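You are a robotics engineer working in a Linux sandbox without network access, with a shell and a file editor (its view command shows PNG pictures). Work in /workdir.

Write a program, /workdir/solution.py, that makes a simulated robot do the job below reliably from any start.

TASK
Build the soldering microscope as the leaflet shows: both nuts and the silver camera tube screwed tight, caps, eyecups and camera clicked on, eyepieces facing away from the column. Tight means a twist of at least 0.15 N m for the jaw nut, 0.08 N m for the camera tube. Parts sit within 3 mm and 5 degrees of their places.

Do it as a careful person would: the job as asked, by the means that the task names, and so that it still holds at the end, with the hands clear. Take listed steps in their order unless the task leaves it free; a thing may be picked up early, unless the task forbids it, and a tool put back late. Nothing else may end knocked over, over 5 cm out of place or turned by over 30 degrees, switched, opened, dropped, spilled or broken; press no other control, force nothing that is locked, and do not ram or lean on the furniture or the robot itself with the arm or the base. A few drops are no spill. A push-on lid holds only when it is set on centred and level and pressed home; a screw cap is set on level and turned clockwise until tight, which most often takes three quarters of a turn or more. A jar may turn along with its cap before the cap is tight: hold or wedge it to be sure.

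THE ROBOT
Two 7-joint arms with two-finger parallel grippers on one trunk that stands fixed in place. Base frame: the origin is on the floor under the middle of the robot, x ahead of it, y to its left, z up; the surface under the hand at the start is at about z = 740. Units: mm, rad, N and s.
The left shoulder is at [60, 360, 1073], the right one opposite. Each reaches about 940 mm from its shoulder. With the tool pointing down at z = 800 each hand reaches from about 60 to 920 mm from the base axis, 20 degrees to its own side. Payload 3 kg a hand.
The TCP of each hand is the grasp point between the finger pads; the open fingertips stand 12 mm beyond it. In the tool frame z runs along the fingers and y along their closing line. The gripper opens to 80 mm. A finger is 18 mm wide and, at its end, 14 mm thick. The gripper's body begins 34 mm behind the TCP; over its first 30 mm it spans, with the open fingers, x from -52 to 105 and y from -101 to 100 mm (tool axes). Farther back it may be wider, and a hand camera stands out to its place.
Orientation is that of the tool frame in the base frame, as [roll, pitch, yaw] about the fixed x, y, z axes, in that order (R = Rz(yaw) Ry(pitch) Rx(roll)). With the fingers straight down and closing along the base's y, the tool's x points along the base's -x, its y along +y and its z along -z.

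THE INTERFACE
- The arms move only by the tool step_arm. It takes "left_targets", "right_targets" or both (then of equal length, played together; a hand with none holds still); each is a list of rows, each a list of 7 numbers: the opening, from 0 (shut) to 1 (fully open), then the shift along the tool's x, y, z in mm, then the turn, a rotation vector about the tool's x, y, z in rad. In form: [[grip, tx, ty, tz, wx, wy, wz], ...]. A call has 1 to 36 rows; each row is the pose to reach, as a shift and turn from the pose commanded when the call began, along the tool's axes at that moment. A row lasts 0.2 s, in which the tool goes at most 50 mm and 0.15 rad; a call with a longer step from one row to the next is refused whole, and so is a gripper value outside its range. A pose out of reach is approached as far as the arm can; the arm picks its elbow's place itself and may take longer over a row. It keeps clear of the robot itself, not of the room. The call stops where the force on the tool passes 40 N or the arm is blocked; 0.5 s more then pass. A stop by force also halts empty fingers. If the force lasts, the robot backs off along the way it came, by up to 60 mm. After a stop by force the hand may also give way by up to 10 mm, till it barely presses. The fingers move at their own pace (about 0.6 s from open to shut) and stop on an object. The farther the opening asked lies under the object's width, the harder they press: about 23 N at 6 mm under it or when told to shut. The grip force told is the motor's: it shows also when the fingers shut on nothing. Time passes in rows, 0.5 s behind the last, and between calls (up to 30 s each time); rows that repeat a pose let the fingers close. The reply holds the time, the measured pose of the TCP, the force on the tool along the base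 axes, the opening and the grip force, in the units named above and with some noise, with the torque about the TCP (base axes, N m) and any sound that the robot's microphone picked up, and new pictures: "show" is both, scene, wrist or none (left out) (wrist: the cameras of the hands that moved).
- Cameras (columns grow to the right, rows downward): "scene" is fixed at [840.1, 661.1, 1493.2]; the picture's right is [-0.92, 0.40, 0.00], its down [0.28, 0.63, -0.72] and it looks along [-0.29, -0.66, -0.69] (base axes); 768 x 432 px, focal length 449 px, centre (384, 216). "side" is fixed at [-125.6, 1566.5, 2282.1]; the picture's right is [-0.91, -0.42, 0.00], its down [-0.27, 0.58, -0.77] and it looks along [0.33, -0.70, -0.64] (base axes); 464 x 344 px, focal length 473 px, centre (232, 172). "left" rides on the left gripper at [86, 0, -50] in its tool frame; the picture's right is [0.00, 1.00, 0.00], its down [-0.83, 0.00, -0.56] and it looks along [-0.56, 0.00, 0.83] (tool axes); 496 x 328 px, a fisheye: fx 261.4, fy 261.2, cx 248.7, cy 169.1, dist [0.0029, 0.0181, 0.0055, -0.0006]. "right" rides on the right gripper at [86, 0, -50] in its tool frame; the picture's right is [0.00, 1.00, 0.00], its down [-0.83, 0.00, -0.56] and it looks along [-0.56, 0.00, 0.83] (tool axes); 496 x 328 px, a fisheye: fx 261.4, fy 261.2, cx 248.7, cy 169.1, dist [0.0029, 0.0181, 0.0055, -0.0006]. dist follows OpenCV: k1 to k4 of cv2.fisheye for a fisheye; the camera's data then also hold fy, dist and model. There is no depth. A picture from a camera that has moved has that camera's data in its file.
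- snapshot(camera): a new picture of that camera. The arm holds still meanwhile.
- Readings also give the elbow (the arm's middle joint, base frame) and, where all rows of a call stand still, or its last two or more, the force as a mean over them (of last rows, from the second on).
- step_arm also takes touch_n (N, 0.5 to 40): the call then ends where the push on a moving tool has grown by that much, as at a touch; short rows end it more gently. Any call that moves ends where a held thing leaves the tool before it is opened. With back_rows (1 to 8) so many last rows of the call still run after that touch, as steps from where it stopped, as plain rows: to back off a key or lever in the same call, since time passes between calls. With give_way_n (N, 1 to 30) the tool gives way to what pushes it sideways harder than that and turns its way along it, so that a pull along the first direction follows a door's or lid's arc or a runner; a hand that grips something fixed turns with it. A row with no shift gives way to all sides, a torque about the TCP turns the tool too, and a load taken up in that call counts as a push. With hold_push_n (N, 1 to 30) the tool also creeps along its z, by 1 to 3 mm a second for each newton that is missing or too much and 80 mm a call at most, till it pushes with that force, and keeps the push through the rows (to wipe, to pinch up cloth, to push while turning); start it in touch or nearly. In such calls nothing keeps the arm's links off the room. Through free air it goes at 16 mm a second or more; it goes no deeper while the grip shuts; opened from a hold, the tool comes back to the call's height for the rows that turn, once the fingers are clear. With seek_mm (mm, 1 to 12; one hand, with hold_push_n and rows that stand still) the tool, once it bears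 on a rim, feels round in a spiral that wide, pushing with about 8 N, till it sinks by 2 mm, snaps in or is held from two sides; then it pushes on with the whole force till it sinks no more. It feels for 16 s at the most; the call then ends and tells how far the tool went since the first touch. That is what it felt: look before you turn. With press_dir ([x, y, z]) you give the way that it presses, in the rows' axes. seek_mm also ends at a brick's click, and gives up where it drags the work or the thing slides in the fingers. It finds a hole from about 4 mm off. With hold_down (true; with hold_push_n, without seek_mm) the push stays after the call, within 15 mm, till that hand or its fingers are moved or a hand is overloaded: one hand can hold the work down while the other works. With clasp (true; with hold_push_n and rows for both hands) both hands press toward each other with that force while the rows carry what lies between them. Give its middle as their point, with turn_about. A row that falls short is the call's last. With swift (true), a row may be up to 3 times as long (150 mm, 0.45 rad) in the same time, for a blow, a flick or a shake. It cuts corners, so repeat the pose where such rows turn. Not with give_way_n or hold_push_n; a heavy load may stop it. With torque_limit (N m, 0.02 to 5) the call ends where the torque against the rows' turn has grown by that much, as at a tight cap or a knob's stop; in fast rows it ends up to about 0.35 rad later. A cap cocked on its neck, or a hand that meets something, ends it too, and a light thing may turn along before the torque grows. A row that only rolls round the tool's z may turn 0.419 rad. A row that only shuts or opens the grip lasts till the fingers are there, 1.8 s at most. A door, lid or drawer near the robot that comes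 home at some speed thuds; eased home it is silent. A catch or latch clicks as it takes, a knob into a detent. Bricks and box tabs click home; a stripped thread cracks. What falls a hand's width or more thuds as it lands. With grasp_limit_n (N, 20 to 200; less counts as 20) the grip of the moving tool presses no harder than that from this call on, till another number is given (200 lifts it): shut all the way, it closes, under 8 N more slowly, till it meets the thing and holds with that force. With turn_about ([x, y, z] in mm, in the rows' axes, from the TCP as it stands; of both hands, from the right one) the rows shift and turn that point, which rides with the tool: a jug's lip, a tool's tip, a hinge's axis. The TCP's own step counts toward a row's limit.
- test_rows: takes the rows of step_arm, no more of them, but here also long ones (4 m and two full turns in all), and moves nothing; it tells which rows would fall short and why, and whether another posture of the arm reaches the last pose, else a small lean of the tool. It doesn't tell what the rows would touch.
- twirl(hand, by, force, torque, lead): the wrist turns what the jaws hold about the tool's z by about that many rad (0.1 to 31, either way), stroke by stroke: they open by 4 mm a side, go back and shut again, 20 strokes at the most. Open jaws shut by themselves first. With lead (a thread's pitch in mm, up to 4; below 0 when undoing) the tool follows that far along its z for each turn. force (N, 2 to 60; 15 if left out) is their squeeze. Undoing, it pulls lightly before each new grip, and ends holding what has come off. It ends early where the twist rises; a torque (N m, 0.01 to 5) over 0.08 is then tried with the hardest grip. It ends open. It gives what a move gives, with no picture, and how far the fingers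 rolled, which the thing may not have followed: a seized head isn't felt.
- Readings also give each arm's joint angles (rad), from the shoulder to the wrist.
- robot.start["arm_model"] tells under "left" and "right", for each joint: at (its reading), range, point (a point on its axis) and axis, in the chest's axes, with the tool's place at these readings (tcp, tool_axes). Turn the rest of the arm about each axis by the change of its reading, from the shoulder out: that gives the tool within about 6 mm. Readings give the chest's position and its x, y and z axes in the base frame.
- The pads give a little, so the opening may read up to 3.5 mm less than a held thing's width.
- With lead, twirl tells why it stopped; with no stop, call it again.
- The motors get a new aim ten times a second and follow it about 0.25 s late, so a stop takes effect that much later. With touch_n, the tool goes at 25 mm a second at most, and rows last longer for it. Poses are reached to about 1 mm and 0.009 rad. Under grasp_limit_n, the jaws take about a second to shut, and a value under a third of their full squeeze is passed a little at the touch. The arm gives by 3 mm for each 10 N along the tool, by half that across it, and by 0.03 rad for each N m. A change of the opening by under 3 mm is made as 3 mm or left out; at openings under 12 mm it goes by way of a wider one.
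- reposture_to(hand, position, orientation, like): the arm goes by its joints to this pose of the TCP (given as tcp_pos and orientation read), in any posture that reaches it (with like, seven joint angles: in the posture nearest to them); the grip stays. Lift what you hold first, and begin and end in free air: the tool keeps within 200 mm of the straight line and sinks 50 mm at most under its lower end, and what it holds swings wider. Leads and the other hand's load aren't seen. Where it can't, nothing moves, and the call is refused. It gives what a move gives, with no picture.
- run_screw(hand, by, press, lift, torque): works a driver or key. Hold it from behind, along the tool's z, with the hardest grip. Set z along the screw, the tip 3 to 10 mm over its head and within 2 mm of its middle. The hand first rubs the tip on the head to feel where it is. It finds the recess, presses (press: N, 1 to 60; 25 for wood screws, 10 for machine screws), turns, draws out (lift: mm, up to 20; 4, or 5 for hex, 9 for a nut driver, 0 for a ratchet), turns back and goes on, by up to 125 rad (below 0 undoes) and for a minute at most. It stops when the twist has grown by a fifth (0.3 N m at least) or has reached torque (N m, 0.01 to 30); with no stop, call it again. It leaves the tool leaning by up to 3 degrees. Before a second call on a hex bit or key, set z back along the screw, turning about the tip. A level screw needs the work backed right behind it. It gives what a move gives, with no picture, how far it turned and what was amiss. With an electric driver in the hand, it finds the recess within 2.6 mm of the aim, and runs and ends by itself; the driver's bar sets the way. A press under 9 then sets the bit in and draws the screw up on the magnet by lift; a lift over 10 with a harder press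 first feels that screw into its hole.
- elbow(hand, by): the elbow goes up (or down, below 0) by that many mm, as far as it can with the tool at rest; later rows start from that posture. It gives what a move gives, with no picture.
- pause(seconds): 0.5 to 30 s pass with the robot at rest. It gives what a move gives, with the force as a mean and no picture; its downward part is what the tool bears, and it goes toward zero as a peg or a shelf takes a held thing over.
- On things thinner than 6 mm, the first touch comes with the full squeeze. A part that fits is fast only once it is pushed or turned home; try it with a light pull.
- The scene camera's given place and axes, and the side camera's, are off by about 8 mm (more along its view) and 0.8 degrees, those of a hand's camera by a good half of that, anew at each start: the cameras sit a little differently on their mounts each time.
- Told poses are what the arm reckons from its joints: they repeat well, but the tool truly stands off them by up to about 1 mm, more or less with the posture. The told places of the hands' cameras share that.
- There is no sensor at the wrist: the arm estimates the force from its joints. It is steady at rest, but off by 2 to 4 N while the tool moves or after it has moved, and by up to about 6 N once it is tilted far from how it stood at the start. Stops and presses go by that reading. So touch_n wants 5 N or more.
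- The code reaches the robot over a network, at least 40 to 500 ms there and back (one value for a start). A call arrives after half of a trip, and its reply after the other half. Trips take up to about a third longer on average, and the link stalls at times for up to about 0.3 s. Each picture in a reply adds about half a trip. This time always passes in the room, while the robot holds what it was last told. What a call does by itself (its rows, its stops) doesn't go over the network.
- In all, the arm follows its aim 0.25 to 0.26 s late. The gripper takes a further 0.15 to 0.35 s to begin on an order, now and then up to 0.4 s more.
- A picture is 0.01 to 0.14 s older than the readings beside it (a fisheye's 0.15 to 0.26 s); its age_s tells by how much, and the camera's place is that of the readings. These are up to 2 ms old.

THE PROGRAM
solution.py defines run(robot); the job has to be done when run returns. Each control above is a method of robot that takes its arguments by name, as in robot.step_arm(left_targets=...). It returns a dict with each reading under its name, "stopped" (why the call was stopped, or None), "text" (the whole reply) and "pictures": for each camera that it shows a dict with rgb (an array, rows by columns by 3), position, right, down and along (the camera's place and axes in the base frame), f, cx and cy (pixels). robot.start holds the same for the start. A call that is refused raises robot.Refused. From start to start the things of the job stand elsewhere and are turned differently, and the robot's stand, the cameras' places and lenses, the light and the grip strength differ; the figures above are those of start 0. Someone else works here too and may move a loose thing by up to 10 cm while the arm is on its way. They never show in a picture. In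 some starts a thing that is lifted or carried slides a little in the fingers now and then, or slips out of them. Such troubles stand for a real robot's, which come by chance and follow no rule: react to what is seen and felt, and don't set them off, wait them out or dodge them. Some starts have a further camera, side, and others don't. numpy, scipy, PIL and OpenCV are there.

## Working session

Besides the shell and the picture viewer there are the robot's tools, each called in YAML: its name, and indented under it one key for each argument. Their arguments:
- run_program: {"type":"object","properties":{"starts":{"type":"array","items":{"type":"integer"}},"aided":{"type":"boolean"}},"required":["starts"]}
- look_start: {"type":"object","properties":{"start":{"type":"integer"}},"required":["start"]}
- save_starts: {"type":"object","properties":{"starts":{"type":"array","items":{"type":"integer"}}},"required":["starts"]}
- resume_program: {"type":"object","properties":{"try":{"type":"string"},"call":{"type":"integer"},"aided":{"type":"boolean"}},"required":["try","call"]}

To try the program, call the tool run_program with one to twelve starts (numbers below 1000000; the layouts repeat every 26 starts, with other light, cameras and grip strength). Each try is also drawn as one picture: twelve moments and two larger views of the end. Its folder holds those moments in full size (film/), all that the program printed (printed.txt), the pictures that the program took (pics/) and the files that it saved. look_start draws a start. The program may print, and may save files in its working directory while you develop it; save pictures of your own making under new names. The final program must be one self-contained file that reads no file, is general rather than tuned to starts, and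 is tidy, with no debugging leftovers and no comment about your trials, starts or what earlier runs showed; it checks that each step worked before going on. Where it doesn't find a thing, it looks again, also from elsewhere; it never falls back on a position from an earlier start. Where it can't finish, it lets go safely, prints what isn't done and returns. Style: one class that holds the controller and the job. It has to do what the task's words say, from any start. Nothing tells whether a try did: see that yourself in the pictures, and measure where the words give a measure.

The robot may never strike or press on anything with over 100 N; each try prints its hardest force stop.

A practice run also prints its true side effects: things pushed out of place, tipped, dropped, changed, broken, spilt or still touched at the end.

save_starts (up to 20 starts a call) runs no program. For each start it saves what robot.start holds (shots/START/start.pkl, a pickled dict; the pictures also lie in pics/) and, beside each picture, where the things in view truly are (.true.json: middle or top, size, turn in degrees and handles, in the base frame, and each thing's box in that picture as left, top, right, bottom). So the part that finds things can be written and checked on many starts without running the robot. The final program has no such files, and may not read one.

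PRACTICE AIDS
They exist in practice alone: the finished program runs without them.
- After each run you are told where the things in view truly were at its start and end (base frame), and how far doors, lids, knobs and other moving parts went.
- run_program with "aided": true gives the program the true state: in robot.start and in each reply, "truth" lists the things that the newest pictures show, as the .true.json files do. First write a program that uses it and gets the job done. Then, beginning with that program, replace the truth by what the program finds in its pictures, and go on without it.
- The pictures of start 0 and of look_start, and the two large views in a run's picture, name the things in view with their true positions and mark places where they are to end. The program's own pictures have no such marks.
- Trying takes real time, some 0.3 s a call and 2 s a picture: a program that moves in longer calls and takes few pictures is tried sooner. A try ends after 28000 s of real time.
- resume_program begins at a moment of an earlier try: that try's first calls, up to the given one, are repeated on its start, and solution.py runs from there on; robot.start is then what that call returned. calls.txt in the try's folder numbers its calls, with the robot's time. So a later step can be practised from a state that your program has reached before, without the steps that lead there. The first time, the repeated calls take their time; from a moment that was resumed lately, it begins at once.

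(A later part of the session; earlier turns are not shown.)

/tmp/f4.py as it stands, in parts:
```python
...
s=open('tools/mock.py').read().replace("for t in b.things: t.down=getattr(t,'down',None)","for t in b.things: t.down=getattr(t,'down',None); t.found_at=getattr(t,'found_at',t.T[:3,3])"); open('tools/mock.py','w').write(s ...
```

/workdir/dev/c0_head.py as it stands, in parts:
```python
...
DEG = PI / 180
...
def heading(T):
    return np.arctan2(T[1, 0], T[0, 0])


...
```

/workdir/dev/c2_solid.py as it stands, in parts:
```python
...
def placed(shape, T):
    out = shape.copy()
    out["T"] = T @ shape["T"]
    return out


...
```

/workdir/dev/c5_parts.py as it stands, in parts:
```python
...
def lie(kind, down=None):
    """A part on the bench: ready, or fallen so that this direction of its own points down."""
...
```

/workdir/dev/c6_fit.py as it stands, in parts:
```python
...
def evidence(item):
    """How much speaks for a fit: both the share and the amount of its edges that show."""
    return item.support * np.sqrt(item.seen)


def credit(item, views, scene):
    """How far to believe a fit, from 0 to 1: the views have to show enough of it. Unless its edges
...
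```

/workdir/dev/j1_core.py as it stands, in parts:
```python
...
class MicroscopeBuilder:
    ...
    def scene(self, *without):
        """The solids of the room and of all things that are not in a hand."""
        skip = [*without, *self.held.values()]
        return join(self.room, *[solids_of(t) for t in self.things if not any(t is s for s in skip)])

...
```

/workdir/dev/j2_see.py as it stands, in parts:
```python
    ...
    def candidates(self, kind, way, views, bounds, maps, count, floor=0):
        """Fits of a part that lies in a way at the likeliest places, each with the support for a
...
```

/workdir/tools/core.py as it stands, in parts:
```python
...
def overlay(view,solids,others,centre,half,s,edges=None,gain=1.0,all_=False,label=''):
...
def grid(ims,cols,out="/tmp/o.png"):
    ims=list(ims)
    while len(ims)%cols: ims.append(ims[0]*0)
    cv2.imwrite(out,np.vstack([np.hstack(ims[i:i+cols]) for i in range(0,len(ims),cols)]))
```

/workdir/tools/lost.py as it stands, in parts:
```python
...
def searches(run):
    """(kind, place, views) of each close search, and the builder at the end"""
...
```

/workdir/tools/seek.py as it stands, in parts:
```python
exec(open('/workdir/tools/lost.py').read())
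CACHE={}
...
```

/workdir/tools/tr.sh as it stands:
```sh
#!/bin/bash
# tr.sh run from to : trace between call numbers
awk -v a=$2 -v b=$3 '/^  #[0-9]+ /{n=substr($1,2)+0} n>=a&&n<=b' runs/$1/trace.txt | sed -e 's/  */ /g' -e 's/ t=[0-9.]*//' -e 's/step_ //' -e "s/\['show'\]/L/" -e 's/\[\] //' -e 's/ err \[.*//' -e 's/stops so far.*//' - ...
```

View /workdir/runs/041_start154/film.png

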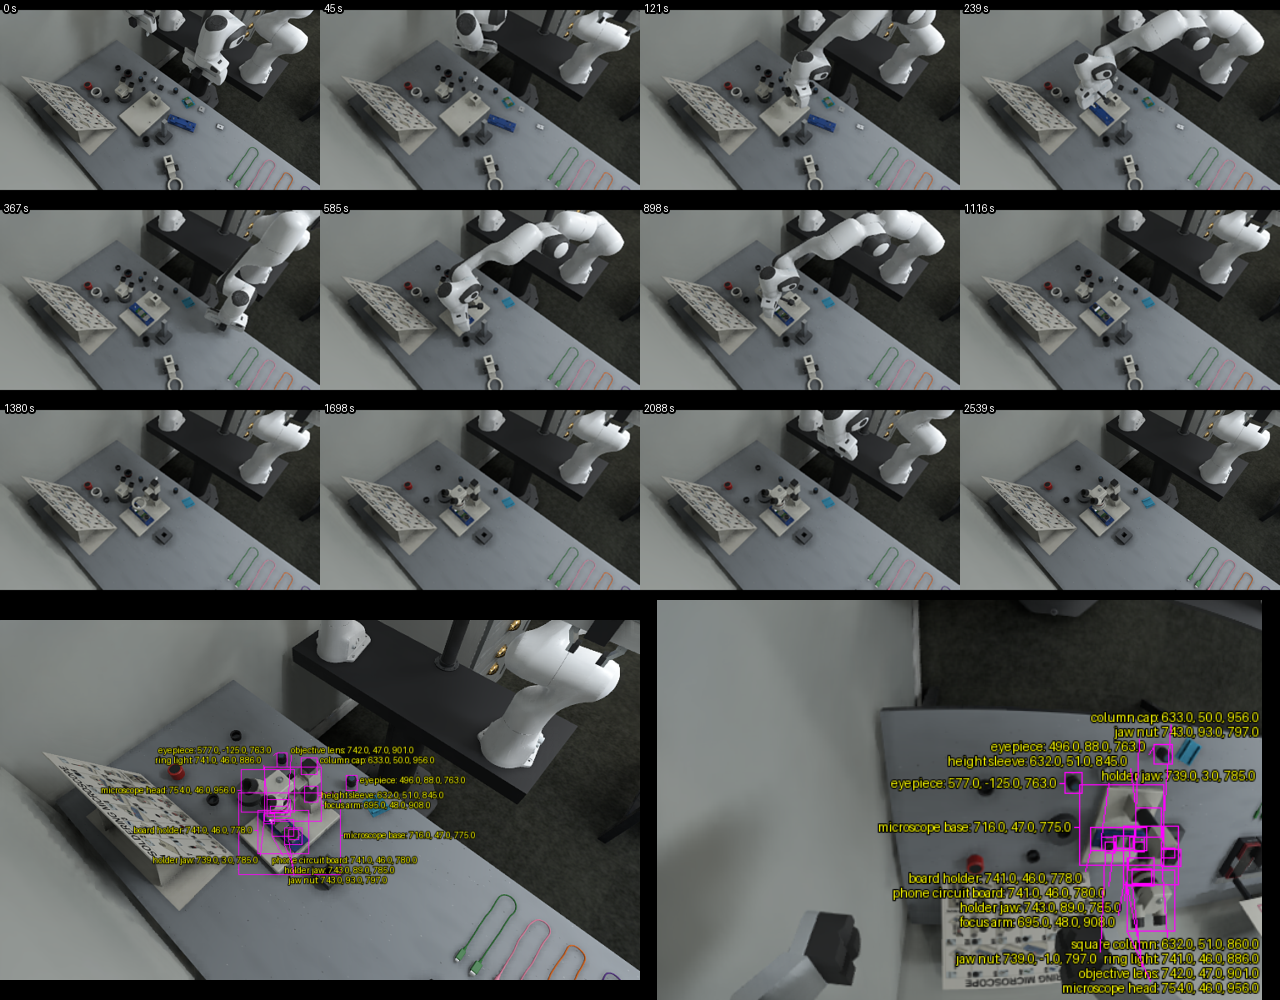

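```bash
cd /workdir; export OMP_NUM_THREADS=1 OPENBLAS_NUM_THREADS=1; cat > /tmp/a.py <<'E'
exec(open('/workdir/tools/lost.py').read())
np.set_printoptions(precision=2,suppress=True)
b,S,views=searches('041_start154')
S=[s for s in S if s[0]=='tube']
V0,V1=views(S[0][2]),views(S[1][2])
sc=b.scene()
def best(V,p):
    bounds=np.repeat(p[:2],2)+[-160,160,-160,160]
    return sorted(b.candidates('tube',lie('tube'),V,bounds,{},4),key=lambda i:-i.support)[0]
for V,s in((V0,S[0]),(V1,S[1])):
    it=best(V,s[1]); print(it.T[:3,3],heading(it.T)/DEG,it.support,it.seen,evidence(it),credit(it,it.views,sc))
    print([round(credit(it,[v],sc),2) for v in V])
ims=[overlay(v,None,None,it.T[:3,3],40,4) for v in V0+V1]+[overlay(v,placed(it.shape,it.T),sc,it.T[:3,3],40,4) for v in V1]
grid(ims,4)
E
python /tmp/a.py; sed -n 1,60p dev/c3_view.py; grep -n "def shade" -A25 dev/c2_solid.py; sed -n 1,25p dev/c2_solid.py
```

```text
[558.55 -49.01 740.13] 24.183376304641403 0.5036327145904292 185.10040979934294 6.852004240228358 0.11927968868987034
[np.float64(0.08), np.float64(0.48), np.float64(0.04), 1]
[558.72 -48.87 740.14] 23.906129592088053 0.561009439811743 145.3463068508764 6.763510514683714 0.11474737896367779
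[np.float64(0.54), np.float64(0.66), np.float64(0.03), np.float64(0.73)]

# ---------------------------------------------------------------- pictures

def camera_pose(picture):
    return frame([picture["right"], picture["down"], picture["along"]], picture["position"])


def make_view(picture, T, hand=None, blockers=None):
    """A picture with its camera's pose, and the solids that rode with that camera."""
    rgb = np.asarray(picture["rgb"], np.float32)
    return SimpleNamespace(
        image=cv2.GaussianBlur(rgb, (0, 0), 0.6), T=T, hand=hand,
        blockers=join() if blockers is None else blockers,
        focal=np.array([picture["f"], picture.get("fy", picture["f"])], float),
        centre=np.array([picture["cx"], picture["cy"]], float), lens=picture.get("dist"))


def changed_view(view, blockers, move=np.eye(4)):
    """The view with more things in the way, and moved together with them."""
    out = SimpleNamespace(**vars(view))
    out.T, out.blockers = move @ view.T, placed(join(view.blockers, blockers), move)
    return out


def lens_gain(lens, angle):
    t = angle * angle
    return 1 + t * (lens[0] + t * (lens[1] + t * (lens[2] + t * lens[3])))


def project(view, points):
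    """The pixels at which points of the base frame appear."""
    q = (points - view.T[:3, 3]) @ view.T[:3, :3]
    if view.lens is None:
        scale = 1 / np.maximum(q[..., 2], 1e-3)
    else:
        radius = np.hypot(q[..., 0], q[..., 1]) + 1e-9
        angle = np.minimum(np.arctan2(radius, q[..., 2]), 1.5)
        scale = angle * lens_gain(view.lens, angle) / radius
    return q[..., :2] * scale[..., None] * view.focal + view.centre


def pixel_rays(view, pixels):
    """The directions in the base frame along which pixels look."""
    flat = (pixels - view.centre) / view.focal
    if view.lens is None:
        return unit(np.concatenate([flat, np.ones_like(flat[..., :1])], -1)) @ view.T[:3, :3].T
    radius = np.linalg.norm(flat, axis=-1, keepdims=True) + 1e-9
    angle = radius
    for _ in range(5):
        angle = radius / lens_gain(view.lens, angle)
    return np.concatenate([flat / radius * np.sin(angle), np.cos(angle)], -1) @ view.T[:3, :3].T


def in_picture(view, pixels, margin=3):
    size = np.array(view.image.shape[1::-1])
    return ((pixels > margin) & (pixels < size - 1 - margin)).all(-1)


def sample(image, pixels):
    flat = pixels.reshape(len(pixels), -1, 2).astype(np.float32)
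88:def shade(solids, origin, rays):
89-    """The expected colour along each ray, whether it is vague, and the distance."""
90-    depth, index, normal, inside = cast(solids, origin, rays)
91-    light = (0.7 + 0.3 * normal[:, 2]) * np.where(inside, 0.6, 1.0)
92-    return solids["colour"][index] * light[:, None], solids["vague"][index] | (index < 0), depth
93-
94-
95-def extents(solids):
96-    """How far each solid reaches from its middle along the base axes."""
97-    return np.einsum("nij,nj->ni", abs(solids["T"][:, :3, :3]), solids["half"])
98-
99-
100-def tops(solids):
101-    return solids["T"][:, 2, 3] + extents(solids)[:, 2]
102-
103-
104-def distances(solids, points):
105-    """The signed distance of each point from the nearest solid; bores count as filled."""
106-    points = np.asarray(points, float)
107-    best = np.full(points.shape[:-1], 1e3)
108-    low, high = points.reshape(-1, 3).min(0), points.reshape(-1, 3).max(0)
109-    centre, extent = solids["T"][:, :3, 3], extents(solids)
110-    for s in solids[((centre - extent < high + 130) & (centre + extent > low - 130)).all(1)]:
111-        x, y, z = np.moveaxis(abs((points - s["T"][:3, 3]) @ s["T"][:3, :3]), -1, 0)
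112-        z = z - s["half"][2]
113-        if s["round"]:

# ---------------------------------------------------------------- solids

SOLID = np.dtype([("T", float, (4, 4)), ("half", float, 3), ("round", bool), ("bore", float, 2),
                  ("round_bore", bool), ("colour", float, 3), ("vague", bool), ("drawn", bool)])

# Colours are relative to the bench top. Metal mirrors its surroundings, so its colour is vague.
COLOURS = {
    "bench": (1.0, 1.0, 1.0), "cream": (1.6, 1.52, 1.3), "white": (1.65, 1.6, 1.45),
    "black": (0.34, 0.33, 0.31), "foam": (0.52, 0.51, 0.49), "blue": (0.25, 0.45, 0.95),
    "cyan": (0.3, 0.95, 1.1), "green": (0.3, 0.7, 0.35), "red": (1.3, 0.25, 0.22),
    "glass": (0.42, 0.66, 0.85), "shadow": (0.12, 0.12, 0.12), "metal": (1.15, 1.15, 1.1), "unknown": (1.0, 1.0, 1.0),
}


def solid(colour, outer, z0, z1, at=None, bore=None, drawn=True):
    """A rod (outer is a radius) or a block (outer is two widths), perhaps with a bore."""
    s = np.zeros(1, SOLID)
    s["T"] = (np.eye(4) if at is None else at) @ pose(z=(z0 + z1) / 2)
    s["round"] = np.isscalar(outer)
    s["half"][0, :2] = outer if np.isscalar(outer) else np.divide(outer, 2)
    s["half"][0, 2] = (z1 - z0) / 2
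    if bore is not None:
        s["round_bore"] = np.isscalar(bore)
        s["bore"] = bore if np.isscalar(bore) else np.divide(bore, 2)
```

View /tmp/o.png

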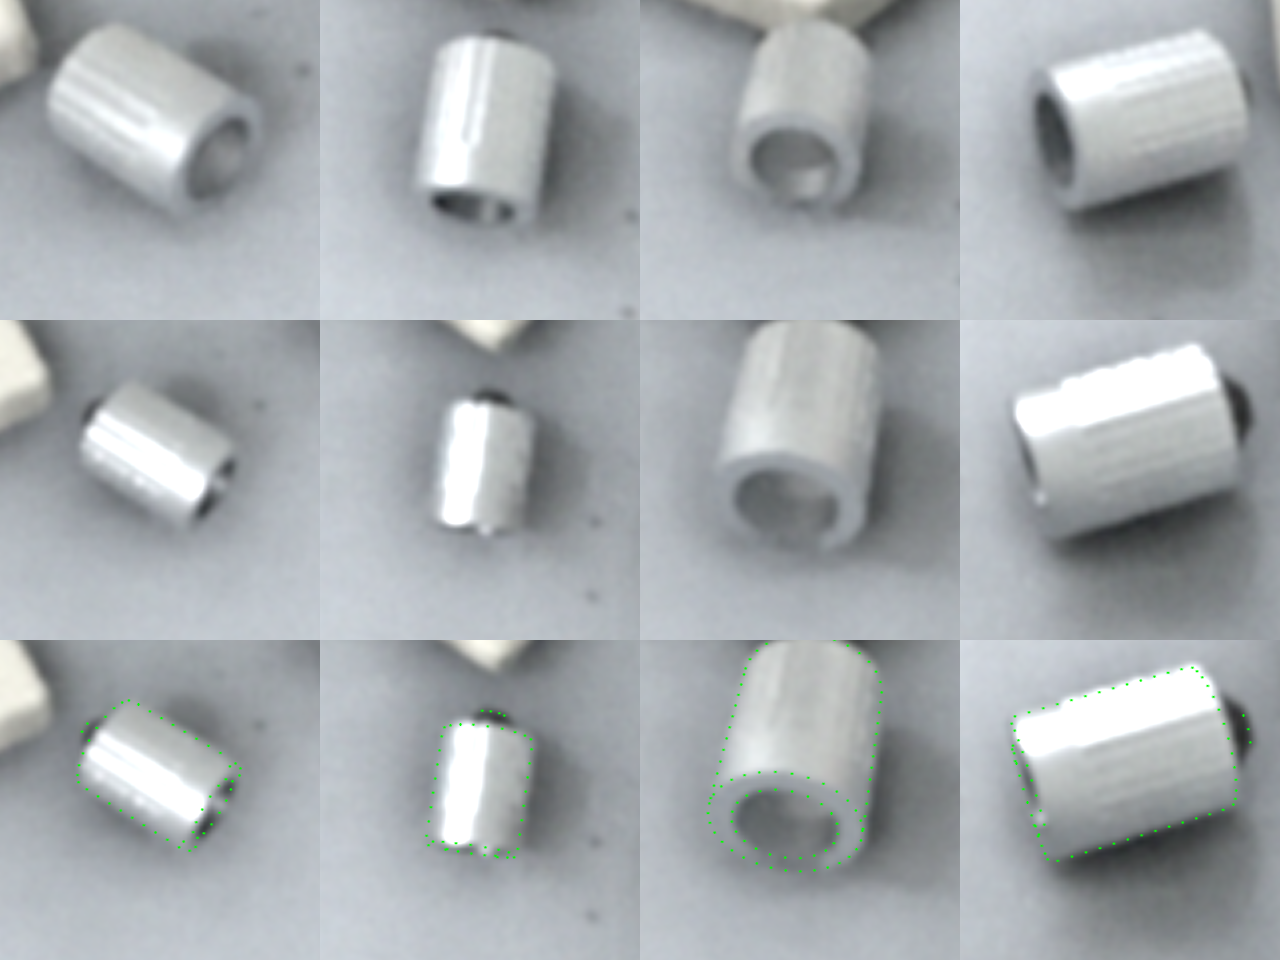

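```bash
cd /workdir; sed -n 25,32p dev/c2_solid.py; grep -n vague dev/c*.py | cut -c1-170; cat runs/041_start141/brief.txt | tr ';' '\n' | cut -c1-150; grep -n "before column" runs/041_start141/trace.txt
```

```text
        s["bore"] = bore if np.isscalar(bore) else np.divide(bore, 2)
    s["colour"] = COLOURS[colour]
    s["vague"] = colour in ("metal", "unknown")
    s["drawn"] = drawn
    return s


def join(*shapes):
dev/c2_solid.py:5:                  ("round_bore", bool), ("colour", float, 3), ("vague", bool), ("drawn", bool)])
dev/c2_solid.py:7:# Colours are relative to the bench top. Metal mirrors its surroundings, so its colour is vague.
dev/c2_solid.py:27:    s["vague"] = colour in ("metal", "unknown")
dev/c2_solid.py:89:    """The expected colour along each ray, whether it is vague, and the distance."""
dev/c2_solid.py:92:    return solids["colour"][index] * light[:, None], solids["vague"][index] | (index < 0), depth
dev/c3_view.py:79:    colour, vague, depth = shade(scene, eye, pixel_rays(view, probes.reshape(-1, 2)))
dev/c3_view.py:80:    colour, vague, depth = colour.reshape(-1, 4, 3), vague.reshape(-1, 4), depth.reshape(-1, 4)
dev/c3_view.py:82:    unsure = vague[:, 1] | vague[:, 2]
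dev/c6_fit.py:139:            colour, vague, depth = shade(join(solids, others), eye, pixel_rays(view, pixels))
dev/c6_fit.py:142:            telling = (dot(change, change) > 0.8) & (colour.min(1) < 0.5) & ~vague & ~unknown
#108 TROUBLE the jaw is not where it was
 #110 SEARCH ['jaw'] [613. 333.]
 #118 SEARCH ['jaw'] [539. 292.]
 #310 SCREWED first nut 3 -2.9
 #431 SCREWED second nut 3 -1.7
 #448 slid column [ 9 -9 -1]
 #466 not in: column
 #490 not in: column
 #514 not in: column
 #535 not in: column
 #537 TROUBLE it does not go on
 #537 ASIDE column [910. 103.]
 #585 slid column [ -2  -1 -13]
 #585 not in: column
 #598 slid column [ 5 -3 -3]
 #601 not in: column
 #607 slid column [-5  3  4]
 #625 not in: column
 #649 not in: column
 #651 TROUBLE it does not go on
 #651 ASIDE column [910.  99.]
 #677 TROUBLE the column is not in the fingers
 #681 SEARCH ['column'] [913.  90.]
 #686 SEARCH ['column'] [816. 117.]
 #695 TROUBLE no hand can get at the column
 #695 TROUBLE no hand can get at the column
 #695 TROUBLE no hand can get at the column
639:== before column call 434 clock 942.7 cpu 151
```

View /workdir/runs/041_start141/film.png

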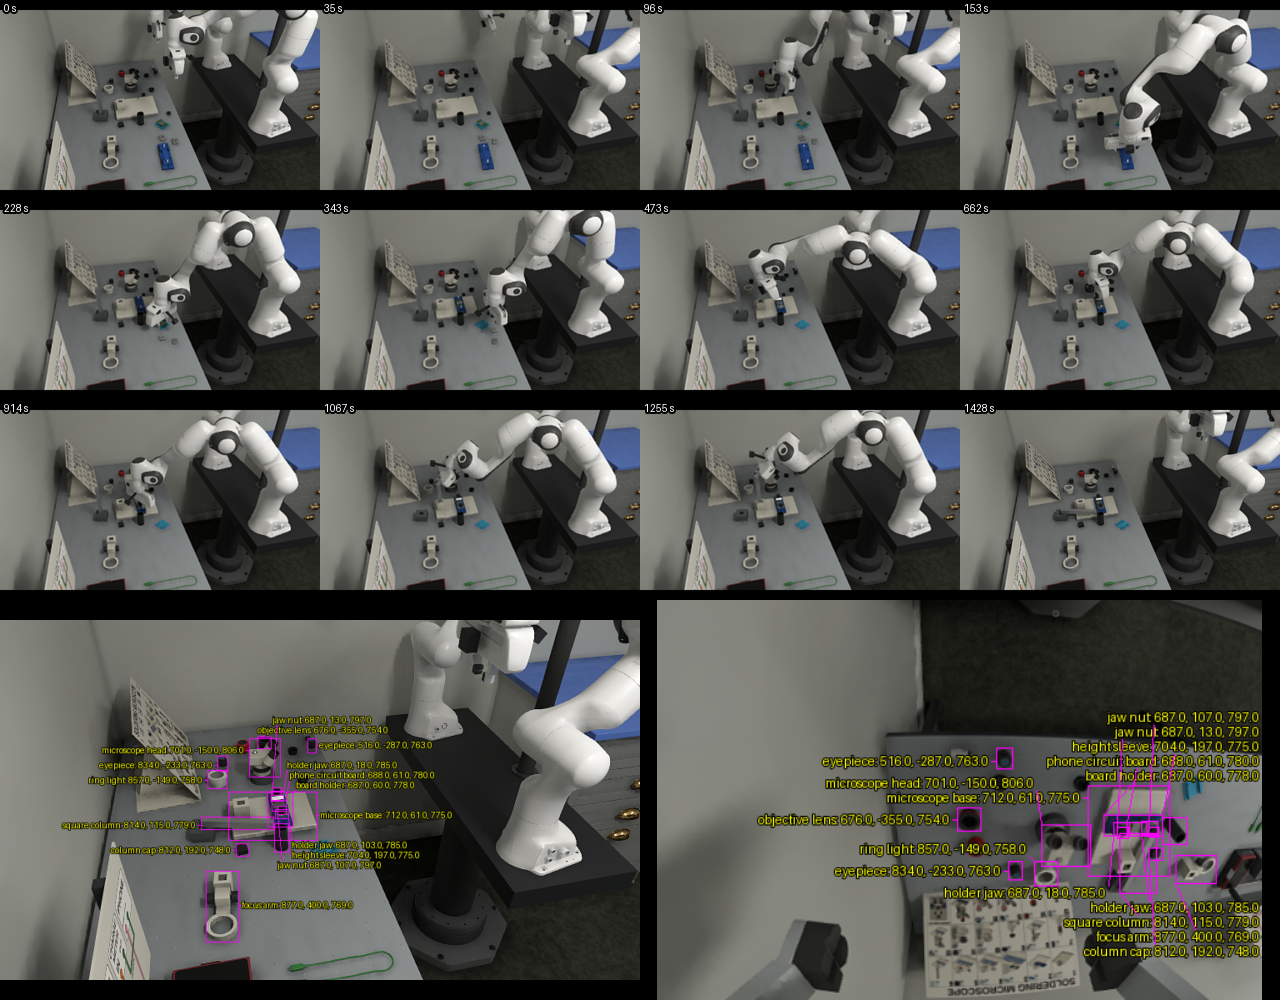

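```bash
cd /workdir; tools/tr.sh 041_start141 434 492 170 | grep -v "^ #.* L p=" | cut -c1-150
```

```text
 #434 l p=[687.9 106.6 861.9] F=[-0.3 0.5 0.6] Tz=-0.12 w=33.7 g=0.1 
== before column call 434 clock 942.7 cpu 151
* pick column [911.55 105.37 743.87] left 45 [ 0. 0. 183.] 0.0 0.5 0.6
 #435 repos l p=[ 911.5 105.8 1079.7] F=[-0.3 -0.1 0.4] Tz=-0.25 w=33.7 g=0.1 
 #436 repos l p=[911.9 105.7 997.4] F=[-0.1 -0.2 1.1] Tz=-0.28 w=33.7 g=0.1 
 [106] pick column sup 0.46 seen 15 move [-1.16 -2.44 -0.12 0. -0. 0.38]
 [107] pick column sup 0.52 seen 19 move [-0.04 -1.75 -0.11 0. -0. -0.05]
 [108] pick column sup 0.51 seen 34 move [ 0.1 1.46 -0.28 -0. -0. 0.25]
 #439 l ['touch_n'] p=[910.1 102.8 926.6] F=[-0.7 0.2 0.7] Tz=-0.19 w=29.8 g=0.0 
 #440 l p=[910.1 103. 926.6] F=[-0.8 0.9 0.9] Tz=-0.2 w=19.9 g=33.8 
 #441 l p=[910.7 103.4 941.4] F=[-0.3 0.1 -0.9] Tz=-0.24 w=19.9 g=33.5 
 #442 l p=[910.7 103.3 997.1] F=[-1.5 -0.6 -2.3] Tz=-0.16 w=19.9 g=34.2 
 [109] gauge column sup 0.21 seen 25 move [-0. -0.04 0.04 -0. 0. -0. ]
 [110] gauge column sup 0.36 seen 21 move [-0.91 -0.05 1.24 0. 1.2 -0.01]
 [111] gauge column sup 0.36 seen 21 move [-0.69 -0.05 1.37 0. 2.03 -0. ]
 [112] gauge column sup 0.40 seen 20 move [ 1.1 -0. -0.48 -0.01 -0.1 0.01]
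 [113] gauge column sup 0.42 seen 15 move [-2.21 0.27 0.25 -0.06 -2.15 0.06]
 #444 repos l p=[ 799.7 58.8 1040.5] F=[-2.1 -0.6 -1.5] Tz=-0.2 w=19.9 g=33.7 
 #448 l p=[ 798.9 58.1 1040.4] F=[-1.1 0.4 -0.7] Tz=-0.23 w=19.9 g=33.5 
 [114] gauge column sup 0.23 seen 77 move [-0.04 -0.07 0.24 0.01 0.14 -0.03]
 [115] gauge column sup 0.33 seen 65 move [-3.87 0.05 3.61 0.04 6.54 -0.02]
 [116] gauge column sup 0.39 seen 60 move [ 9.03 0.31 -8.57 0.07 -0.54 0.08]
* slid column [ 9. -8.6 -0.5]
 [117] locate_work base sup 0.66 seen 193 move [ 0.77 -1.76 -0.64 -0.01 -0. 0.5 ]
 [118] line_up base sup 0.67 seen 193 move [ 0.01 -0.01 -0.08 -0.14 -0.02 0.11]
 #449 l p=[797.8 59.8 989.9] F=[-0.8 -0.1 -1. ] Tz=-0.16 w=19.9 g=34.0 
 [119] gauge column sup 0.35 seen 21 move [ 0.01 0.04 0.01 0. -0. 0. ]
 [120] gauge column sup 0.35 seen 21 move [ 0.21 0.06 -0.26 0.03 -0.26 0. ]
 [121] gauge column sup 0.39 seen 18 move [ 1.99 -0.13 -1.88 -0.01 -0.78 -0.06]
 #451 l ['touch_n'] p=[797.8 59.9 981.1] F=[-1. 1.1 -0.2] Tz=-0.23 w=19.9 g=34.0 
 #452 l ['touch_n'] p=[797.6 59.3 968.9] F=[-1.1 0.9 -0.7] Tz=-0.26 w=19.9 g=33.4 
 #453 l ['touch_n'] p=[797.5 59.5 941.6] F=[-1.6 0.9 0.9] Tz=-0.31 w=19.9 g=33.9 stopped in row 7 (left hand): touch
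 #454 l p=[797.5 59.6 941.6] F=[-1.6 0.9 0.8] Tz=-0.31 w=19.9 g=34.2 
 [122] gauge column sup 0.31 seen 21 move [ 0.02 0.02 0.02 0. -0. 0. ]
 [123] gauge column sup 0.33 seen 20 move [ 0.2 0.03 -0.15 0.03 -0.19 -0.01]
 [124] gauge column sup 0.35 seen 19 move [ 0.67 -0.03 -0.9 0.02 -0.81 -0.02]
 #456 l ['touch_n'] p=[797.5 59.6 941.6] F=[-1.8 1. 0.8] Tz=-0.31 w=19.9 g=34.3 
 #457 l ['touch_n'] p=[797.5 59.6 941.6] F=[-1.4 1.2 1.1] Tz=-0.33 w=19.9 g=33.8 stopped in row 4 (left hand): touch
 #458 l p=[797.5 59.5 941.6] F=[-1.7 1.1 1. ] Tz=-0.33 w=19.9 g=34.4 
 [125] gauge column sup 0.33 seen 21 move [ 0.02 0.01 0.01 0. -0. 0. ]
 [126] gauge column sup 0.35 seen 20 move [ 0.42 -0.02 -0.27 0. -0.09 -0.01]
 [127] gauge column sup 0.35 seen 20 move [ 0.45 -0.01 -0.38 0. -0.21 -0.01]
 [128] gauge column sup 0.41 seen 23 move [ 0.07 0.26 -2.16 0.03 2.37 0.05]
 #460 l ['touch_n'] p=[798. 59.2 941.7] F=[-4.1 1.6 0.6] Tz=-0.55 w=19.9 g=33.9 
 #461 l ['touch_n'] p=[797.5 59.3 941.6] F=[-1.8 1.3 1.1] Tz=-0.34 w=19.9 g=34.5 stopped in row 5 (left hand): touch
 #462 l p=[797.6 59.2 941.7] F=[-2.1 1.6 0.1] Tz=-0.52 w=19.9 g=33.9 
 [129] gauge column sup 0.34 seen 21 move [ 0. 0.01 0.01 0. -0. 0. ]
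 [130] gauge column sup 0.35 seen 21 move [-0.21 0.05 0.17 0.02 -0.04 0. ]
 [131] gauge column sup 0.35 seen 21 move [-0.4 0.06 0.24 0.02 -0.15 0.01]
 [132] gauge column sup 0.43 seen 18 move [-4.19 0. -7.44 0.03 -4.6 -0.01]
 #464 l ['touch_n'] p=[798. 59.2 941.7] F=[-4.3 1.3 -0.3] Tz=-0.55 w=19.9 g=33.9 
 #465 l ['touch_n'] p=[797.6 59.3 941.6] F=[-2.2 1.2 0. ] Tz=-0.48 w=19.9 g=33.9 stopped in row 6 (left hand): touch
 #466 l p=[797.6 59.3 941.6] F=[-2.3 1.4 0. ] Tz=-0.51 w=19.9 g=33.3 
* inserted False [ 0.04 -0.24 13.98 -0.17 -0.12 0.03] []
 #467 l p=[798. 59.5 954. ] F=[-1.3 0. -4.6] Tz=-0.45 w=19.9 g=33.9 
 #468 l p=[ 799.2 59.2 1040. ] F=[-0.8 0.8 -0.6] Tz=-0.33 w=19.9 g=34.0 
 #472 l p=[ 799.2 58.9 1040. ] F=[-0.7 0.8 -1.9] Tz=-0.23 w=19.9 g=34.3 
 [133] gauge column sup 0.36 seen 62 move [-0. 0.01 -0.01 0.05 0.02 -0.03]
 [134] gauge column sup 0.40 seen 57 move [ 0.12 -0. -0.22 0.04 -0.15 -0.04]
 [135] gauge column sup 0.47 seen 54 move [ 3.5 -0.37 -3.22 -0.06 -1. -0.14]
 [136] locate_work base sup 0.69 seen 193 move [-0.43 -0.31 -0.42 -0. 0.01 -0.02]
 [137] line_up base sup 0.69 seen 193 move [ 0. -0.01 -0.06 -0.01 0.06 -0. ]
 #473 l p=[799.1 59.4 989.4] F=[-1.5 0.3 0. ] Tz=-0.18 w=19.9 g=33.8 
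 [138] gauge column sup 0.37 seen 21 move [ 0.01 0.01 0. 0. -0. -0. ]
 [139] gauge column sup 0.38 seen 21 move [ 0.23 -0.01 -0.28 0.01 -0.21 -0.01]
 [140] gauge column sup 0.36 seen 21 move [ 0.19 -0.03 -0.92 0. -1.24 -0.02]
 #475 l ['touch_n'] p=[798.6 60. 979.7] F=[-1.5 0.3 0.6] Tz=-0.22 w=19.9 g=33.9 
 #476 l ['touch_n'] p=[797.8 59.8 968.5] F=[-1.8 -0.6 -1.2] Tz=-0.04 w=19.9 g=34.1 
 #477 l ['touch_n'] p=[797.7 59.2 941.6] F=[-1.4 0.5 0.6] Tz=-0.23 w=19.9 g=33.8 stopped in row 7 (left hand): touch
 #478 l p=[797.7 59.3 941.6] F=[-1.2 0.4 0.9] Tz=-0.25 w=19.9 g=34.1 
 [141] gauge column sup 0.33 seen 21 move [ 0.02 0. 0.03 0. -0. -0. ]
 [142] gauge column sup 0.34 seen 21 move [ 0.06 0.01 -0.01 0.01 -0.16 -0.01]
 [143] gauge column sup 0.34 seen 21 move [ 0.05 -0. -0.24 0.01 -0.54 -0.01]
 #480 l ['touch_n'] p=[797.9 59.2 941.6] F=[-2.1 -0.7 0. ] Tz=-0.36 w=19.9 g=34.2 
 #481 l ['touch_n'] p=[797.7 59.4 941.5] F=[-2.2 -0.2 0.7] Tz=-0.2 w=19.9 g=34.1 stopped in row 3 (left hand): touch
 #482 l p=[797.8 59.1 941.6] F=[-2.5 0. 0.2] Tz=-0.36 w=19.9 g=33.9 
 [144] gauge column sup 0.34 seen 21 move [ 0.01 0. 0.01 0. -0. -0. ]
 [145] gauge column sup 0.34 seen 21 move [ 0.24 -0.02 -0.18 0. -0.11 -0.01]
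 [146] gauge column sup 0.34 seen 21 move [-0.04 0.01 -0.05 0.01 -0.22 -0. ]
 #484 l ['touch_n'] p=[797.9 59.5 941.6] F=[-2.8 -1.4 -0.2] Tz=-0.36 w=19.9 g=34.0 
 #485 l ['touch_n'] p=[797.5 60.3 941.7] F=[-2.9 -0.2 1. ] Tz=-0.22 w=19.9 g=34.0 stopped in row 4 (left hand): touch
 #486 l p=[798.1 59.7 941.7] F=[-3.6 0.4 0.6] Tz=-0.42 w=19.9 g=34.1 
 [147] gauge column sup 0.33 seen 21 move [-0. -0. 0. -0. -0. -0.]
 [148] gauge column sup 0.33 seen 21 move [-0.03 -0. 0.02 0. -0. -0. ]
 [149] gauge column sup 0.34 seen 21 move [-0.34 0.03 0.14 0.01 -0.16 0. ]
 #488 l ['touch_n'] p=[798. 60. 941.7] F=[-3. -0.8 0.4] Tz=-0.41 w=19.9 g=34.3 
 #489 l ['touch_n'] p=[797.5 59.7 941.6] F=[-2. 0.2 1.5] Tz=-0.16 w=19.9 g=34.0 stopped in row 6 (left hand): touch
 #490 l p=[797.7 60. 941.6] F=[-1.8 -1.6 0.4] Tz=-0.31 w=19.9 g=33.4 
* inserted False [-0.37 0.57 14.46 0.23 0.05 0.1 ] []
 #491 l p=[798.1 60.3 953.7] F=[-2.8 -1. -7.8] Tz=-0.38 w=19.9 g=34.2 
 #492 l p=[ 799. 58.5 1040.9] F=[-1.5 0.6 -1.3] Tz=-0.21 w=19.9 g=34.1 
```

```bash
cd /workdir; tools/tr.sh 041_start141 535 604 170 | grep -v "^ #.* L p=" | cut -c1-140 | grep -v "^ #.* l p=.*g=3[34]" | head -90
```

```text
* inserted False [ 0.48 0.08 14.36 0.02 -0.03 0.04] []
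* TROUBLE it does not go on
* ASIDE column [910. 103.]
 [190] gauge column sup 0.35 seen 21 move [-0. 0.01 0. 0. 0. -0. ]
 [191] gauge column sup 0.32 seen 27 move [ 0.14 0.06 1. 0.04 -0.81 -0. ]
 [192] gauge column sup 0.44 seen 20 move [ 2.45 -0.19 -1.23 -0.05 -1.6 -0.05]
 [193] gauge column sup 0.40 seen 23 move [-2.28 -0.11 -4.13 -0.01 -4.66 -0.01]
 [194] gauge column sup 0.44 seen 23 move [-1.28 0.07 0.5 0.03 2.13 -0. ]
 [195] gauge column sup 0.46 seen 23 move [ 5.15 0.19 2.29 0.05 -6.73 0.02]
 [196] gauge column sup 0.43 seen 20 move [-2.01 0. -8.22 0. 1.83 -0. ]
 [197] gauge column sup 0.48 seen 21 move [-4.21 0.12 1.08 0.04 9.14 0.01]
 [198] gauge column sup 0.42 seen 29 move [ 1.57 -0.07 0.89 -0. -1.72 -0.03]
 [199] gauge column sup 0.43 seen 19 move [-2.55 -0.29 -0.4 -0.05 2.45 -0.12]
 #540 l ['touch_n'] p=[910.2 102.8 951.9] F=[-1. 0.1 -1.1] Tz=-0.21 w=19.9 g=33.8 
 #541 l ['touch_n'] p=[909.5 102. 941.6] F=[-1. 0.5 -0.9] Tz=-0.18 w=19.9 g=33.6 
 #542 l ['touch_n'] p=[909.3 102.4 926.1] F=[-1. -0.2 3.6] Tz=-0.11 w=19.9 g=34.7 
 #543 l ['touch_n'] p=[909.4 102.1 926.1] F=[-0.5 -0.3 0.3] Tz=-0.11 w=19.9 g=33.8 stopped in row 6 (left hand): touch
 [200] gauge column sup 0.38 seen 21 move [ 0.01 0. 0.01 0. -0. 0. ]
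 [201] gauge column sup 0.33 seen 28 move [ 0.56 0. 0.62 0.03 -0.91 -0.02]
 [202] gauge column sup 0.33 seen 28 move [ 0.46 0. 0.48 0.03 -1.25 -0.02]
 #546 l ['touch_n'] p=[910.1 102.3 951.2] F=[ 0.2 1. -2.6] Tz=-0.13 w=19.9 g=34.2 
 #547 l ['touch_n'] p=[909.5 102.6 941.6] F=[-1.1 0.5 -2. ] Tz=-0.17 w=19.9 g=34.3 
 #548 l ['touch_n'] p=[908.9 102.4 926. ] F=[-1.3 1.1 4.3] Tz=-0.19 w=19.9 g=34.1 
 #549 l ['touch_n'] p=[908.8 102.3 926. ] F=[-0.7 0.9 1.3] Tz=-0.17 w=19.9 g=34.1 stopped in row 5 (left hand): touch
 [203] gauge column sup 0.39 seen 21 move [ 0.01 0. 0. 0. -0. -0. ]
 [204] gauge column sup 0.34 seen 28 move [ 0.55 0.01 0.61 0.03 -0.92 -0.02]
 [205] gauge column sup 0.34 seen 28 move [ 0.47 0.01 0.5 0.03 -1.21 -0.02]
 #552 l ['touch_n'] p=[909.7 103.4 951.7] F=[-1.5 -0.1 -1.9] Tz=-0.21 w=19.9 g=34.2 
 #553 l ['touch_n'] p=[910.7 102. 941.6] F=[-1.2 -0.3 -0.8] Tz=-0.12 w=19.9 g=33.5 
 #554 l ['touch_n'] p=[910.1 101.5 926.1] F=[-1.6 0.5 5.7] Tz=-0.15 w=19.9 g=33.8 
 #555 l ['touch_n'] p=[910.2 101.7 926.1] F=[-0.6 0.8 2. ] Tz=-0.27 w=19.9 g=34.4 stopped in row 6 (left hand): touch
 #557 l p=[909.6 102.1 926.1] F=[-0.9 0.4 1.9] Tz=-0.23 w=30.0 g=0.0 
 #558 l p=[909.7 102. 941. ] F=[-1.3 0.9 0.4] Tz=-0.29 w=30.0 g=0.1 
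 #559 l p=[909.5 101.8 996.7] F=[-1.5 -1.1 -0.4] Tz=-0.27 w=30.0 g=0.1 
* pick column [910.46 102.64 743.36] left 45 [ 0. 0. 183.] 0.0 0.5 0.6
 #560 repos l p=[909.8 102.6 996.4] F=[-2.1 -1.2 0.2] Tz=-0.2 w=30.0 g=0.1 
 [206] pick column sup 0.40 seen 14 move [-0.48 -2.74 -0.05 0. -0. 0.23]
 [207] pick column sup 0.51 seen 19 move [ 0.11 -1.44 -0.04 0. -0. 0.36]
 [208] pick column sup 0.49 seen 32 move [-0.1 0.14 -0.13 -0. -0. -0.04]
 #563 l ['touch_n'] p=[909.9 98.4 926.5] F=[-1.9 1.9 1.6] Tz=-0.22 w=30.0 g=0.0 
 [209] gauge column sup 0.12 seen 25 move [-0.03 0. 0.03 -0. 0. 0. ]
 [210] gauge column sup 0.40 seen 23 move [-1.29 -0.01 1.33 0.02 1.71 -0.02]
 [211] gauge column sup 0.44 seen 21 move [-1.1 -0.02 1.42 0.02 2.29 -0.02]
* slid column [-1.1 1.4 2.3]
 [212] gauge column sup 0.30 seen 63 move [-0. -0. -0.02 0.02 -0. -0.02]
 [213] gauge column sup 0.36 seen 63 move [-2.78 0.01 2.02 -0. 4.83 0.01]
 [214] gauge column sup 0.32 seen 55 move [ 8.14 0.12 -7.3 0. 0.7 0.05]
* slid column [-2.8 2. 4.8]
 [215] locate_work base sup 0.70 seen 186 move [ 0.04 -0.22 -0.23 0. 0. -0.04]
 [216] line_up base sup 0.70 seen 186 move [ 0.01 -0.02 -0.03 0.02 0.02 -0.01]
 [217] gauge column sup 0.37 seen 23 move [-0. -0.01 0.01 -0. 0. -0. ]
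 [218] gauge column sup 0.38 seen 23 move [-0.02 -0.03 0.11 -0. 0.33 0. ]
 [219] gauge column sup 0.38 seen 23 move [ 0.27 -0.02 0.03 -0. 0.74 0. ]
 #575 l ['touch_n'] p=[798.5 57.9 997.2] F=[-2. 0. 0.] Tz=-0.3 w=19.9 g=34.0 
 #576 l ['touch_n'] p=[798.9 59.1 991.2] F=[-1.6 -0.2 1.8] Tz=-0.16 w=19.9 g=33.6 stopped in row 8 (left hand): touch
 [220] gauge column sup 0.34 seen 23 move [ 0.01 0. -0.03 -0. -0. 0. ]
 [221] gauge column sup 0.38 seen 23 move [ 0.27 0.02 -0.34 -0.02 -0.51 0.01]
 [222] gauge column sup 0.38 seen 23 move [ 0.26 0.02 -0.36 -0.02 -0.59 0.01]
 [223] gauge column sup 0.41 seen 20 move [ 0.37 0.07 1.06 -0.02 -0.04 0.01]
 #579 l ['hold_push_n', 'press_dir', 'seek_mm'] p=[800. 57.9 990.3] F=[-0.5 1.6 8.3] Tz=-0.17 w=19.9 g=33.9 the left tool went since the fir
 [224] gauge column sup 0.02 seen 15 move [ 0.02 -0.01 0.02 -0. -0. -0. ]
 [225] gauge column sup 0.23 seen 17 move [ 0.17 -0.05 0.86 -0. 0.3 -0.01]
 [226] gauge column sup 0.21 seen 17 move [ 0.21 -0.04 1.01 0.01 0.89 -0.01]
 #582 l ['touch_n'] p=[800.1 56.3 990.2] F=[-0.5 0.6 4.7] Tz=-0.3 w=19.9 g=34.3 
 #583 l ['touch_n'] p=[800.5 56.4 990.1] F=[-0.6 0.1 2.7] Tz=-0.19 w=19.9 g=34.2 stopped in row 4 (left hand): touch
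 [227] gauge column sup 0.07 seen 15 move [ 0.02 0.02 0.04 0. -0. 0. ]
 [228] gauge column sup 0.25 seen 18 move [-0.23 0.05 1.18 0.01 0.52 0. ]
 [229] gauge column sup 0.25 seen 19 move [-0.84 0.04 1.54 0.02 0.27 -0. ]
* slid column [ -2.5 -1.1 -13.4]
* inserted False [ 44.93 1.65 51.55 -0.16 -13.53 0.21] []
 [230] gauge column sup 0.26 seen 62 move [ 0.16 0.05 0.4 0.01 -0.25 0. ]
 [231] gauge column sup 0.36 seen 66 move [-2.3 -0.03 2.14 0. 2.03 -0. ]
 [232] gauge column sup 0.37 seen 65 move [-2.5 -0.04 2.27 -0. 2.13 -0. ]
* slid column [-2.5 2.3 2.1]
 [233] locate_work base sup 0.70 seen 231 move [-0.19 0.14 0.04 -0.01 0.01 0.12]
 [234] line_up base sup 0.70 seen 232 move [ 0.02 0.04 0. -0.07 0.08 0.02]
 [235] gauge column sup 0.38 seen 23 move [ 0. 0. 0.04 -0. 0. 0. ]
 [236] gauge column sup 0.40 seen 23 move [-0.28 0.01 0.32 -0.01 0.3 0. ]
 [237] gauge column sup 0.39 seen 21 move [ 5.11 -0.01 -2.34 -0.01 -3.14 0. ]
 #594 l ['touch_n'] p=[ 801.4 58.5 1002.1] F=[-1.2 0.2 -0.6] Tz=-0.19 w=19.9 g=34.7 
 #595 l ['touch_n'] p=[800.7 58.1 991.1] F=[0.5 0.5 1.1] Tz=-0.2 w=19.9 g=33.8 
 #596 l ['touch_n'] p=[800.3 58.4 991.1] F=[-0.1 0.5 1.3] Tz=-0.2 w=19.9 g=34.6 stopped in row 3 (left hand): touch
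 [238] gauge column sup 0.25 seen 16 move [ 0. -0. 0. 0. -0. -0.]
 [239] gauge column sup 0.18 seen 22 move [ 1.05 -0.02 1.11 -0. -0.5 0. ]
 [240] gauge column sup 0.36 seen 20 move [ 5.45 -0. -2.65 -0.01 -3.16 0. ]
* slid column [ 5.4 -2.6 -3.2]
 #599 l ['hold_push_n', 'press_dir', 'seek_mm'] p=[798.1 56.9 990.7] F=[0.5 0.2 6.3] Tz=0.0 w=19.9 g=33.8 the left tool went since the first
 [241] gauge column sup 0.35 seen 20 move [ 0. 0. -0.02 -0. -0. 0. ]
 [242] gauge column sup 0.37 seen 20 move [ 0.32 0.01 -0.29 -0. -0.2 0. ]
 [243] gauge column sup 0.27 seen 16 move [-4.34 0. 2.78 -0.01 4.97 0.01]
```

```bash
cd /workdir; tools/tr.sh 041_start146 808 832 230 | cut -c1-200; grep -h -B3 -A1 "passed its limit" runs/040_start126/trace.txt runs/040_start134/trace.txt | grep -v TROUBLE | cut -c1-150
```

```text
 #808 r L p=[ 525.7 -57.3 1119. ] F=[-1.1 -3.2 -0.2] Tz=-0.04 w=39.5 g=0.0 
 #809 r L p=[ 426.3 -59.9 1043.9] F=[-2.9 -4.9 0.5] Tz=0.15 w=39.5 g=0.0 
 #810 r p=[ 465.9 -23.1 1076. ] F=[ 0. -5.8 -2. ] Tz=0.0 w=39.5 g=0.0 
 [335] locate_work head sup 0.35 seen 368 move [ 0.4 -0.49 -0.04 0.35 -0.47 1.78]
 [336] locate_work head sup 0.35 seen 369 move [ 0.49 -0.06 -0.04 -0.03 -0.28 8.1 ]
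 [337] locate_work head sup 0.34 seen 370 move [ 0.44 -0.24 -0. 0.14 -0.35 -6.56]
 [338] locate_work head sup 0.24 seen 392 move [ 0.55 0.04 0.05 -0.12 -0.09 6.95]
 [339] locate_work head sup 0.25 seen 378 move [ 0.32 -0.23 0.37 0.08 0.09 -2.54]
 [340] check_seat eyepiece sup 0.73 seen 193 move [-0.26 -0.64 1.12 0.39 0.36 -0. ]
* off eyepiece [-0.26 -0.64 1.12 0.39 0.36 -0. ]
== before first cup call 810 clock 1680.7 cpu 276
* pick cup [ 553.39 -231.73 739.79] right 0 [ 0. 0. 15.] 0.0 0.4 0.1
 #811 repos r p=[ 553. -230.8 1169.9] F=[-0.2 -4.6 -2.6] Tz=0.1 w=39.5 g=0.0 
 #812 repos r p=[ 553.7 -232. 825. ] F=[ 0.6 -2.9 -0.5] Tz=0.13 w=39.5 g=0.1 
 #813 r L p=[ 553.7 -231.9 824.9] F=[ 0.5 -2.9 -0.5] Tz=0.12 w=45.5 g=0.1 
 [341] pick cup sup 0.66 seen 163 move [ 0.11 0.06 0.72 -0. -0. 0. ]
 #814 r L p=[ 553.4 -231.3 780. ] F=[-0.5 -4.6 -0.4] Tz=0.04 w=45.5 g=0.0 
 [342] pick cup sup 0.59 seen 218 move [-0.04 0.54 -0.64 0. -0. -0. ]
 [343] pick cup sup 0.62 seen 379 move [ 0.09 -0.31 0.14 -0. -0. -0. ]
 #815 r ['touch_n'] p=[ 553.3 -231.3 755.3] F=[-0.9 -3.6 -1.2] Tz=0.14 w=45.5 g=0.2 
 #816 r p=[ 553.3 -231.3 755.8] F=[ 0.1 -3.3 1.6] Tz=0.06 w=23.0 g=6.3 
* TROUBLE the right hand stopped short: stopped in row 1 (right hand): the force on the tool passed its limit at 40 N (the readings are from after the stop); 
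 #817 r p=[ 553.2 -231.3 755.7] F=[ 0.5 -3.2 0.2] Tz=0.06 w=46.0 g=0.0 
 #818 r p=[ 553.5 -231.1 770.2] F=[-0.1 -3.5 -1.8] Tz=-0.15 w=46.0 g=0.0 
 #819 r p=[ 552.9 -231.3 824.1] F=[-0.3 -3.8 -2.6] Tz=0.03 w=46.0 g=0.1 
* pick cup [ 553.55 -231.43 740. ] right 0 [ 0. 0. 15.] 0.0 0.3 0.1
 #820 repos r p=[ 554. -231.7 825.1] F=[-0.2 -3.6 -1.5] Tz=0.0 w=46.0 g=0.0 
 #821 r L p=[ 554. -231.6 825. ] F=[-0.2 -3.5 -1.6] Tz=-0.01 w=46.0 g=0.0 
 [344] pick cup sup 0.68 seen 163 move [ 0.12 0. 0.35 -0. -0. 0. ]
 #822 r L p=[ 554.1 -231.2 780.6] F=[ 0.3 -3.3 -0.4] Tz=0.11 w=46.0 g=0.1 
 [345] pick cup sup 0.58 seen 215 move [-0.08 0.26 0.21 -0. -0. 0. ]
 [346] pick cup sup 0.63 seen 378 move [ 0. -0.08 0.02 -0. -0. -0. ]
 #823 r ['touch_n'] p=[ 553.6 -231.6 756. ] F=[ 0.6 -4.7 -1.7] Tz=0.07 w=46.0 g=0.1 
 #824 r p=[ 553.9 -231.6 756.9] F=[-0.2 -5.2 -0.9] Tz=-0.02 w=23.0 g=5.6 
* TROUBLE the right hand stopped short: stopped in row 1 (right hand): the force on the tool passed its limit at 40 N (the readings are from after the stop); 
 #825 r p=[ 554.2 -231.5 756. ] F=[ 0.3 -4.8 -2.5] Tz=0.01 w=46.0 g=0.1 
 #826 r p=[ 554.1 -231.5 771.6] F=[ 0.7 -4.6 -0.1] Tz=0.0 w=46.0 g=0.0 
 #827 r p=[ 553.9 -231.2 824.3] F=[ 0.4 -2.8 -2.1] Tz=0.0 w=46.0 g=0.0 
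* pick cup [ 553.6 -231.25 740.59] right 0 [ 0. 0. 15.] 0.0 0.2 0.1
 #828 repos r p=[ 553.7 -231.6 825.6] F=[ 0.3 -3.6 -2.2] Tz=-0.03 w=46.0 g=0.1 
 #829 r L p=[ 553.7 -231.6 825.5] F=[ 0.4 -3.6 -2.3] Tz=-0.03 w=46.0 g=0.0 
 [347] pick cup sup 0.66 seen 160 move [ 0.35 0.38 0.16 -0. -0. 0. ]
 #830 r L p=[ 554. -230.9 781.4] F=[ 0.5 -4.4 -1.4] Tz=0.15 w=46.0 g=0.2 
 [348] pick cup sup 0.59 seen 216 move [-0.12 0.29 0.18 -0. -0. -0. ]
 [349] pick cup sup 0.62 seen 376 move [ 0.02 -0.1 0.01 -0. -0. 0. ]
 #831 r ['touch_n'] p=[ 553.5 -231.2 755.7] F=[ 1.4 -4.9 -1.2] Tz=0.17 w=46.0 g=0.0 
 #832 r p=[ 554. -230.9 756.6] F=[ 0.3 -4.5 1.7] Tz=0.09 w=21.5 g=8.0 
  [376] pick cup sup 0.45 seen 218 move [-0.27  0.29 -0.01  0.   -0.   -0.  ] err [0.32 0.36 0.3 ]
  [377] pick cup sup 0.55 seen 399 move [ 0.12 -0.15  0.03  0.   -0.   -0.  ] err [0.28 0.3  0.27]
  #898 step_ l ['touch_n'] p=[627.  214.7 757.7] F=[ 0.2 -0.1 -1. ] Tz=-0.09 w=45.8 g=0.1 t=1745.2 
  #899 step_ l [] p=[626.8 214.7 758.1] F=[-0.7  0.6  0.1] Tz=0.02 w=23.5 g=6.3 t=1746.3 stops so far: 1, the hardest at 40 N | stopped in row 1 (left
  #900 step_ l [] p=[626.8 214.7 758. ] F=[ 0.3  0.6 -1.4] Tz=0.02 w=45.6 g=0.1 t=1747.9 stops so far: 1, the hardest at 40 N
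--
  [400] pick cup sup 0.60 seen 226 move [-0.15  0.13 -0.09  0.    0.    0.  ] err [0.31 0.34 0.31]
  [401] pick cup sup 0.63 seen 389 move [ 0.07 -0.07  0.07  0.    0.    0.  ] err [0.27 0.29 0.28]
  #857 step_ r ['touch_n'] p=[ 668.5 -326.   754.9] F=[-0.8  0.5  0.6] Tz=0.27 w=45.6 g=0.0 t=1606.9 
  #858 step_ r [] p=[ 668.7 -325.5  755.7] F=[-1.6  0.6  2.8] Tz=0.1 w=22.8 g=6.3 t=1608.1 stops so far: 1, the hardest at 40 N | stopped in row 1 (ri
  #859 step_ r [] p=[ 668.6 -325.5  755.6] F=[-1.1  0.2  0.4] Tz=0.11 w=45.9 g=0.0 t=1609.3 stops so far: 1, the hardest at 40 N
```

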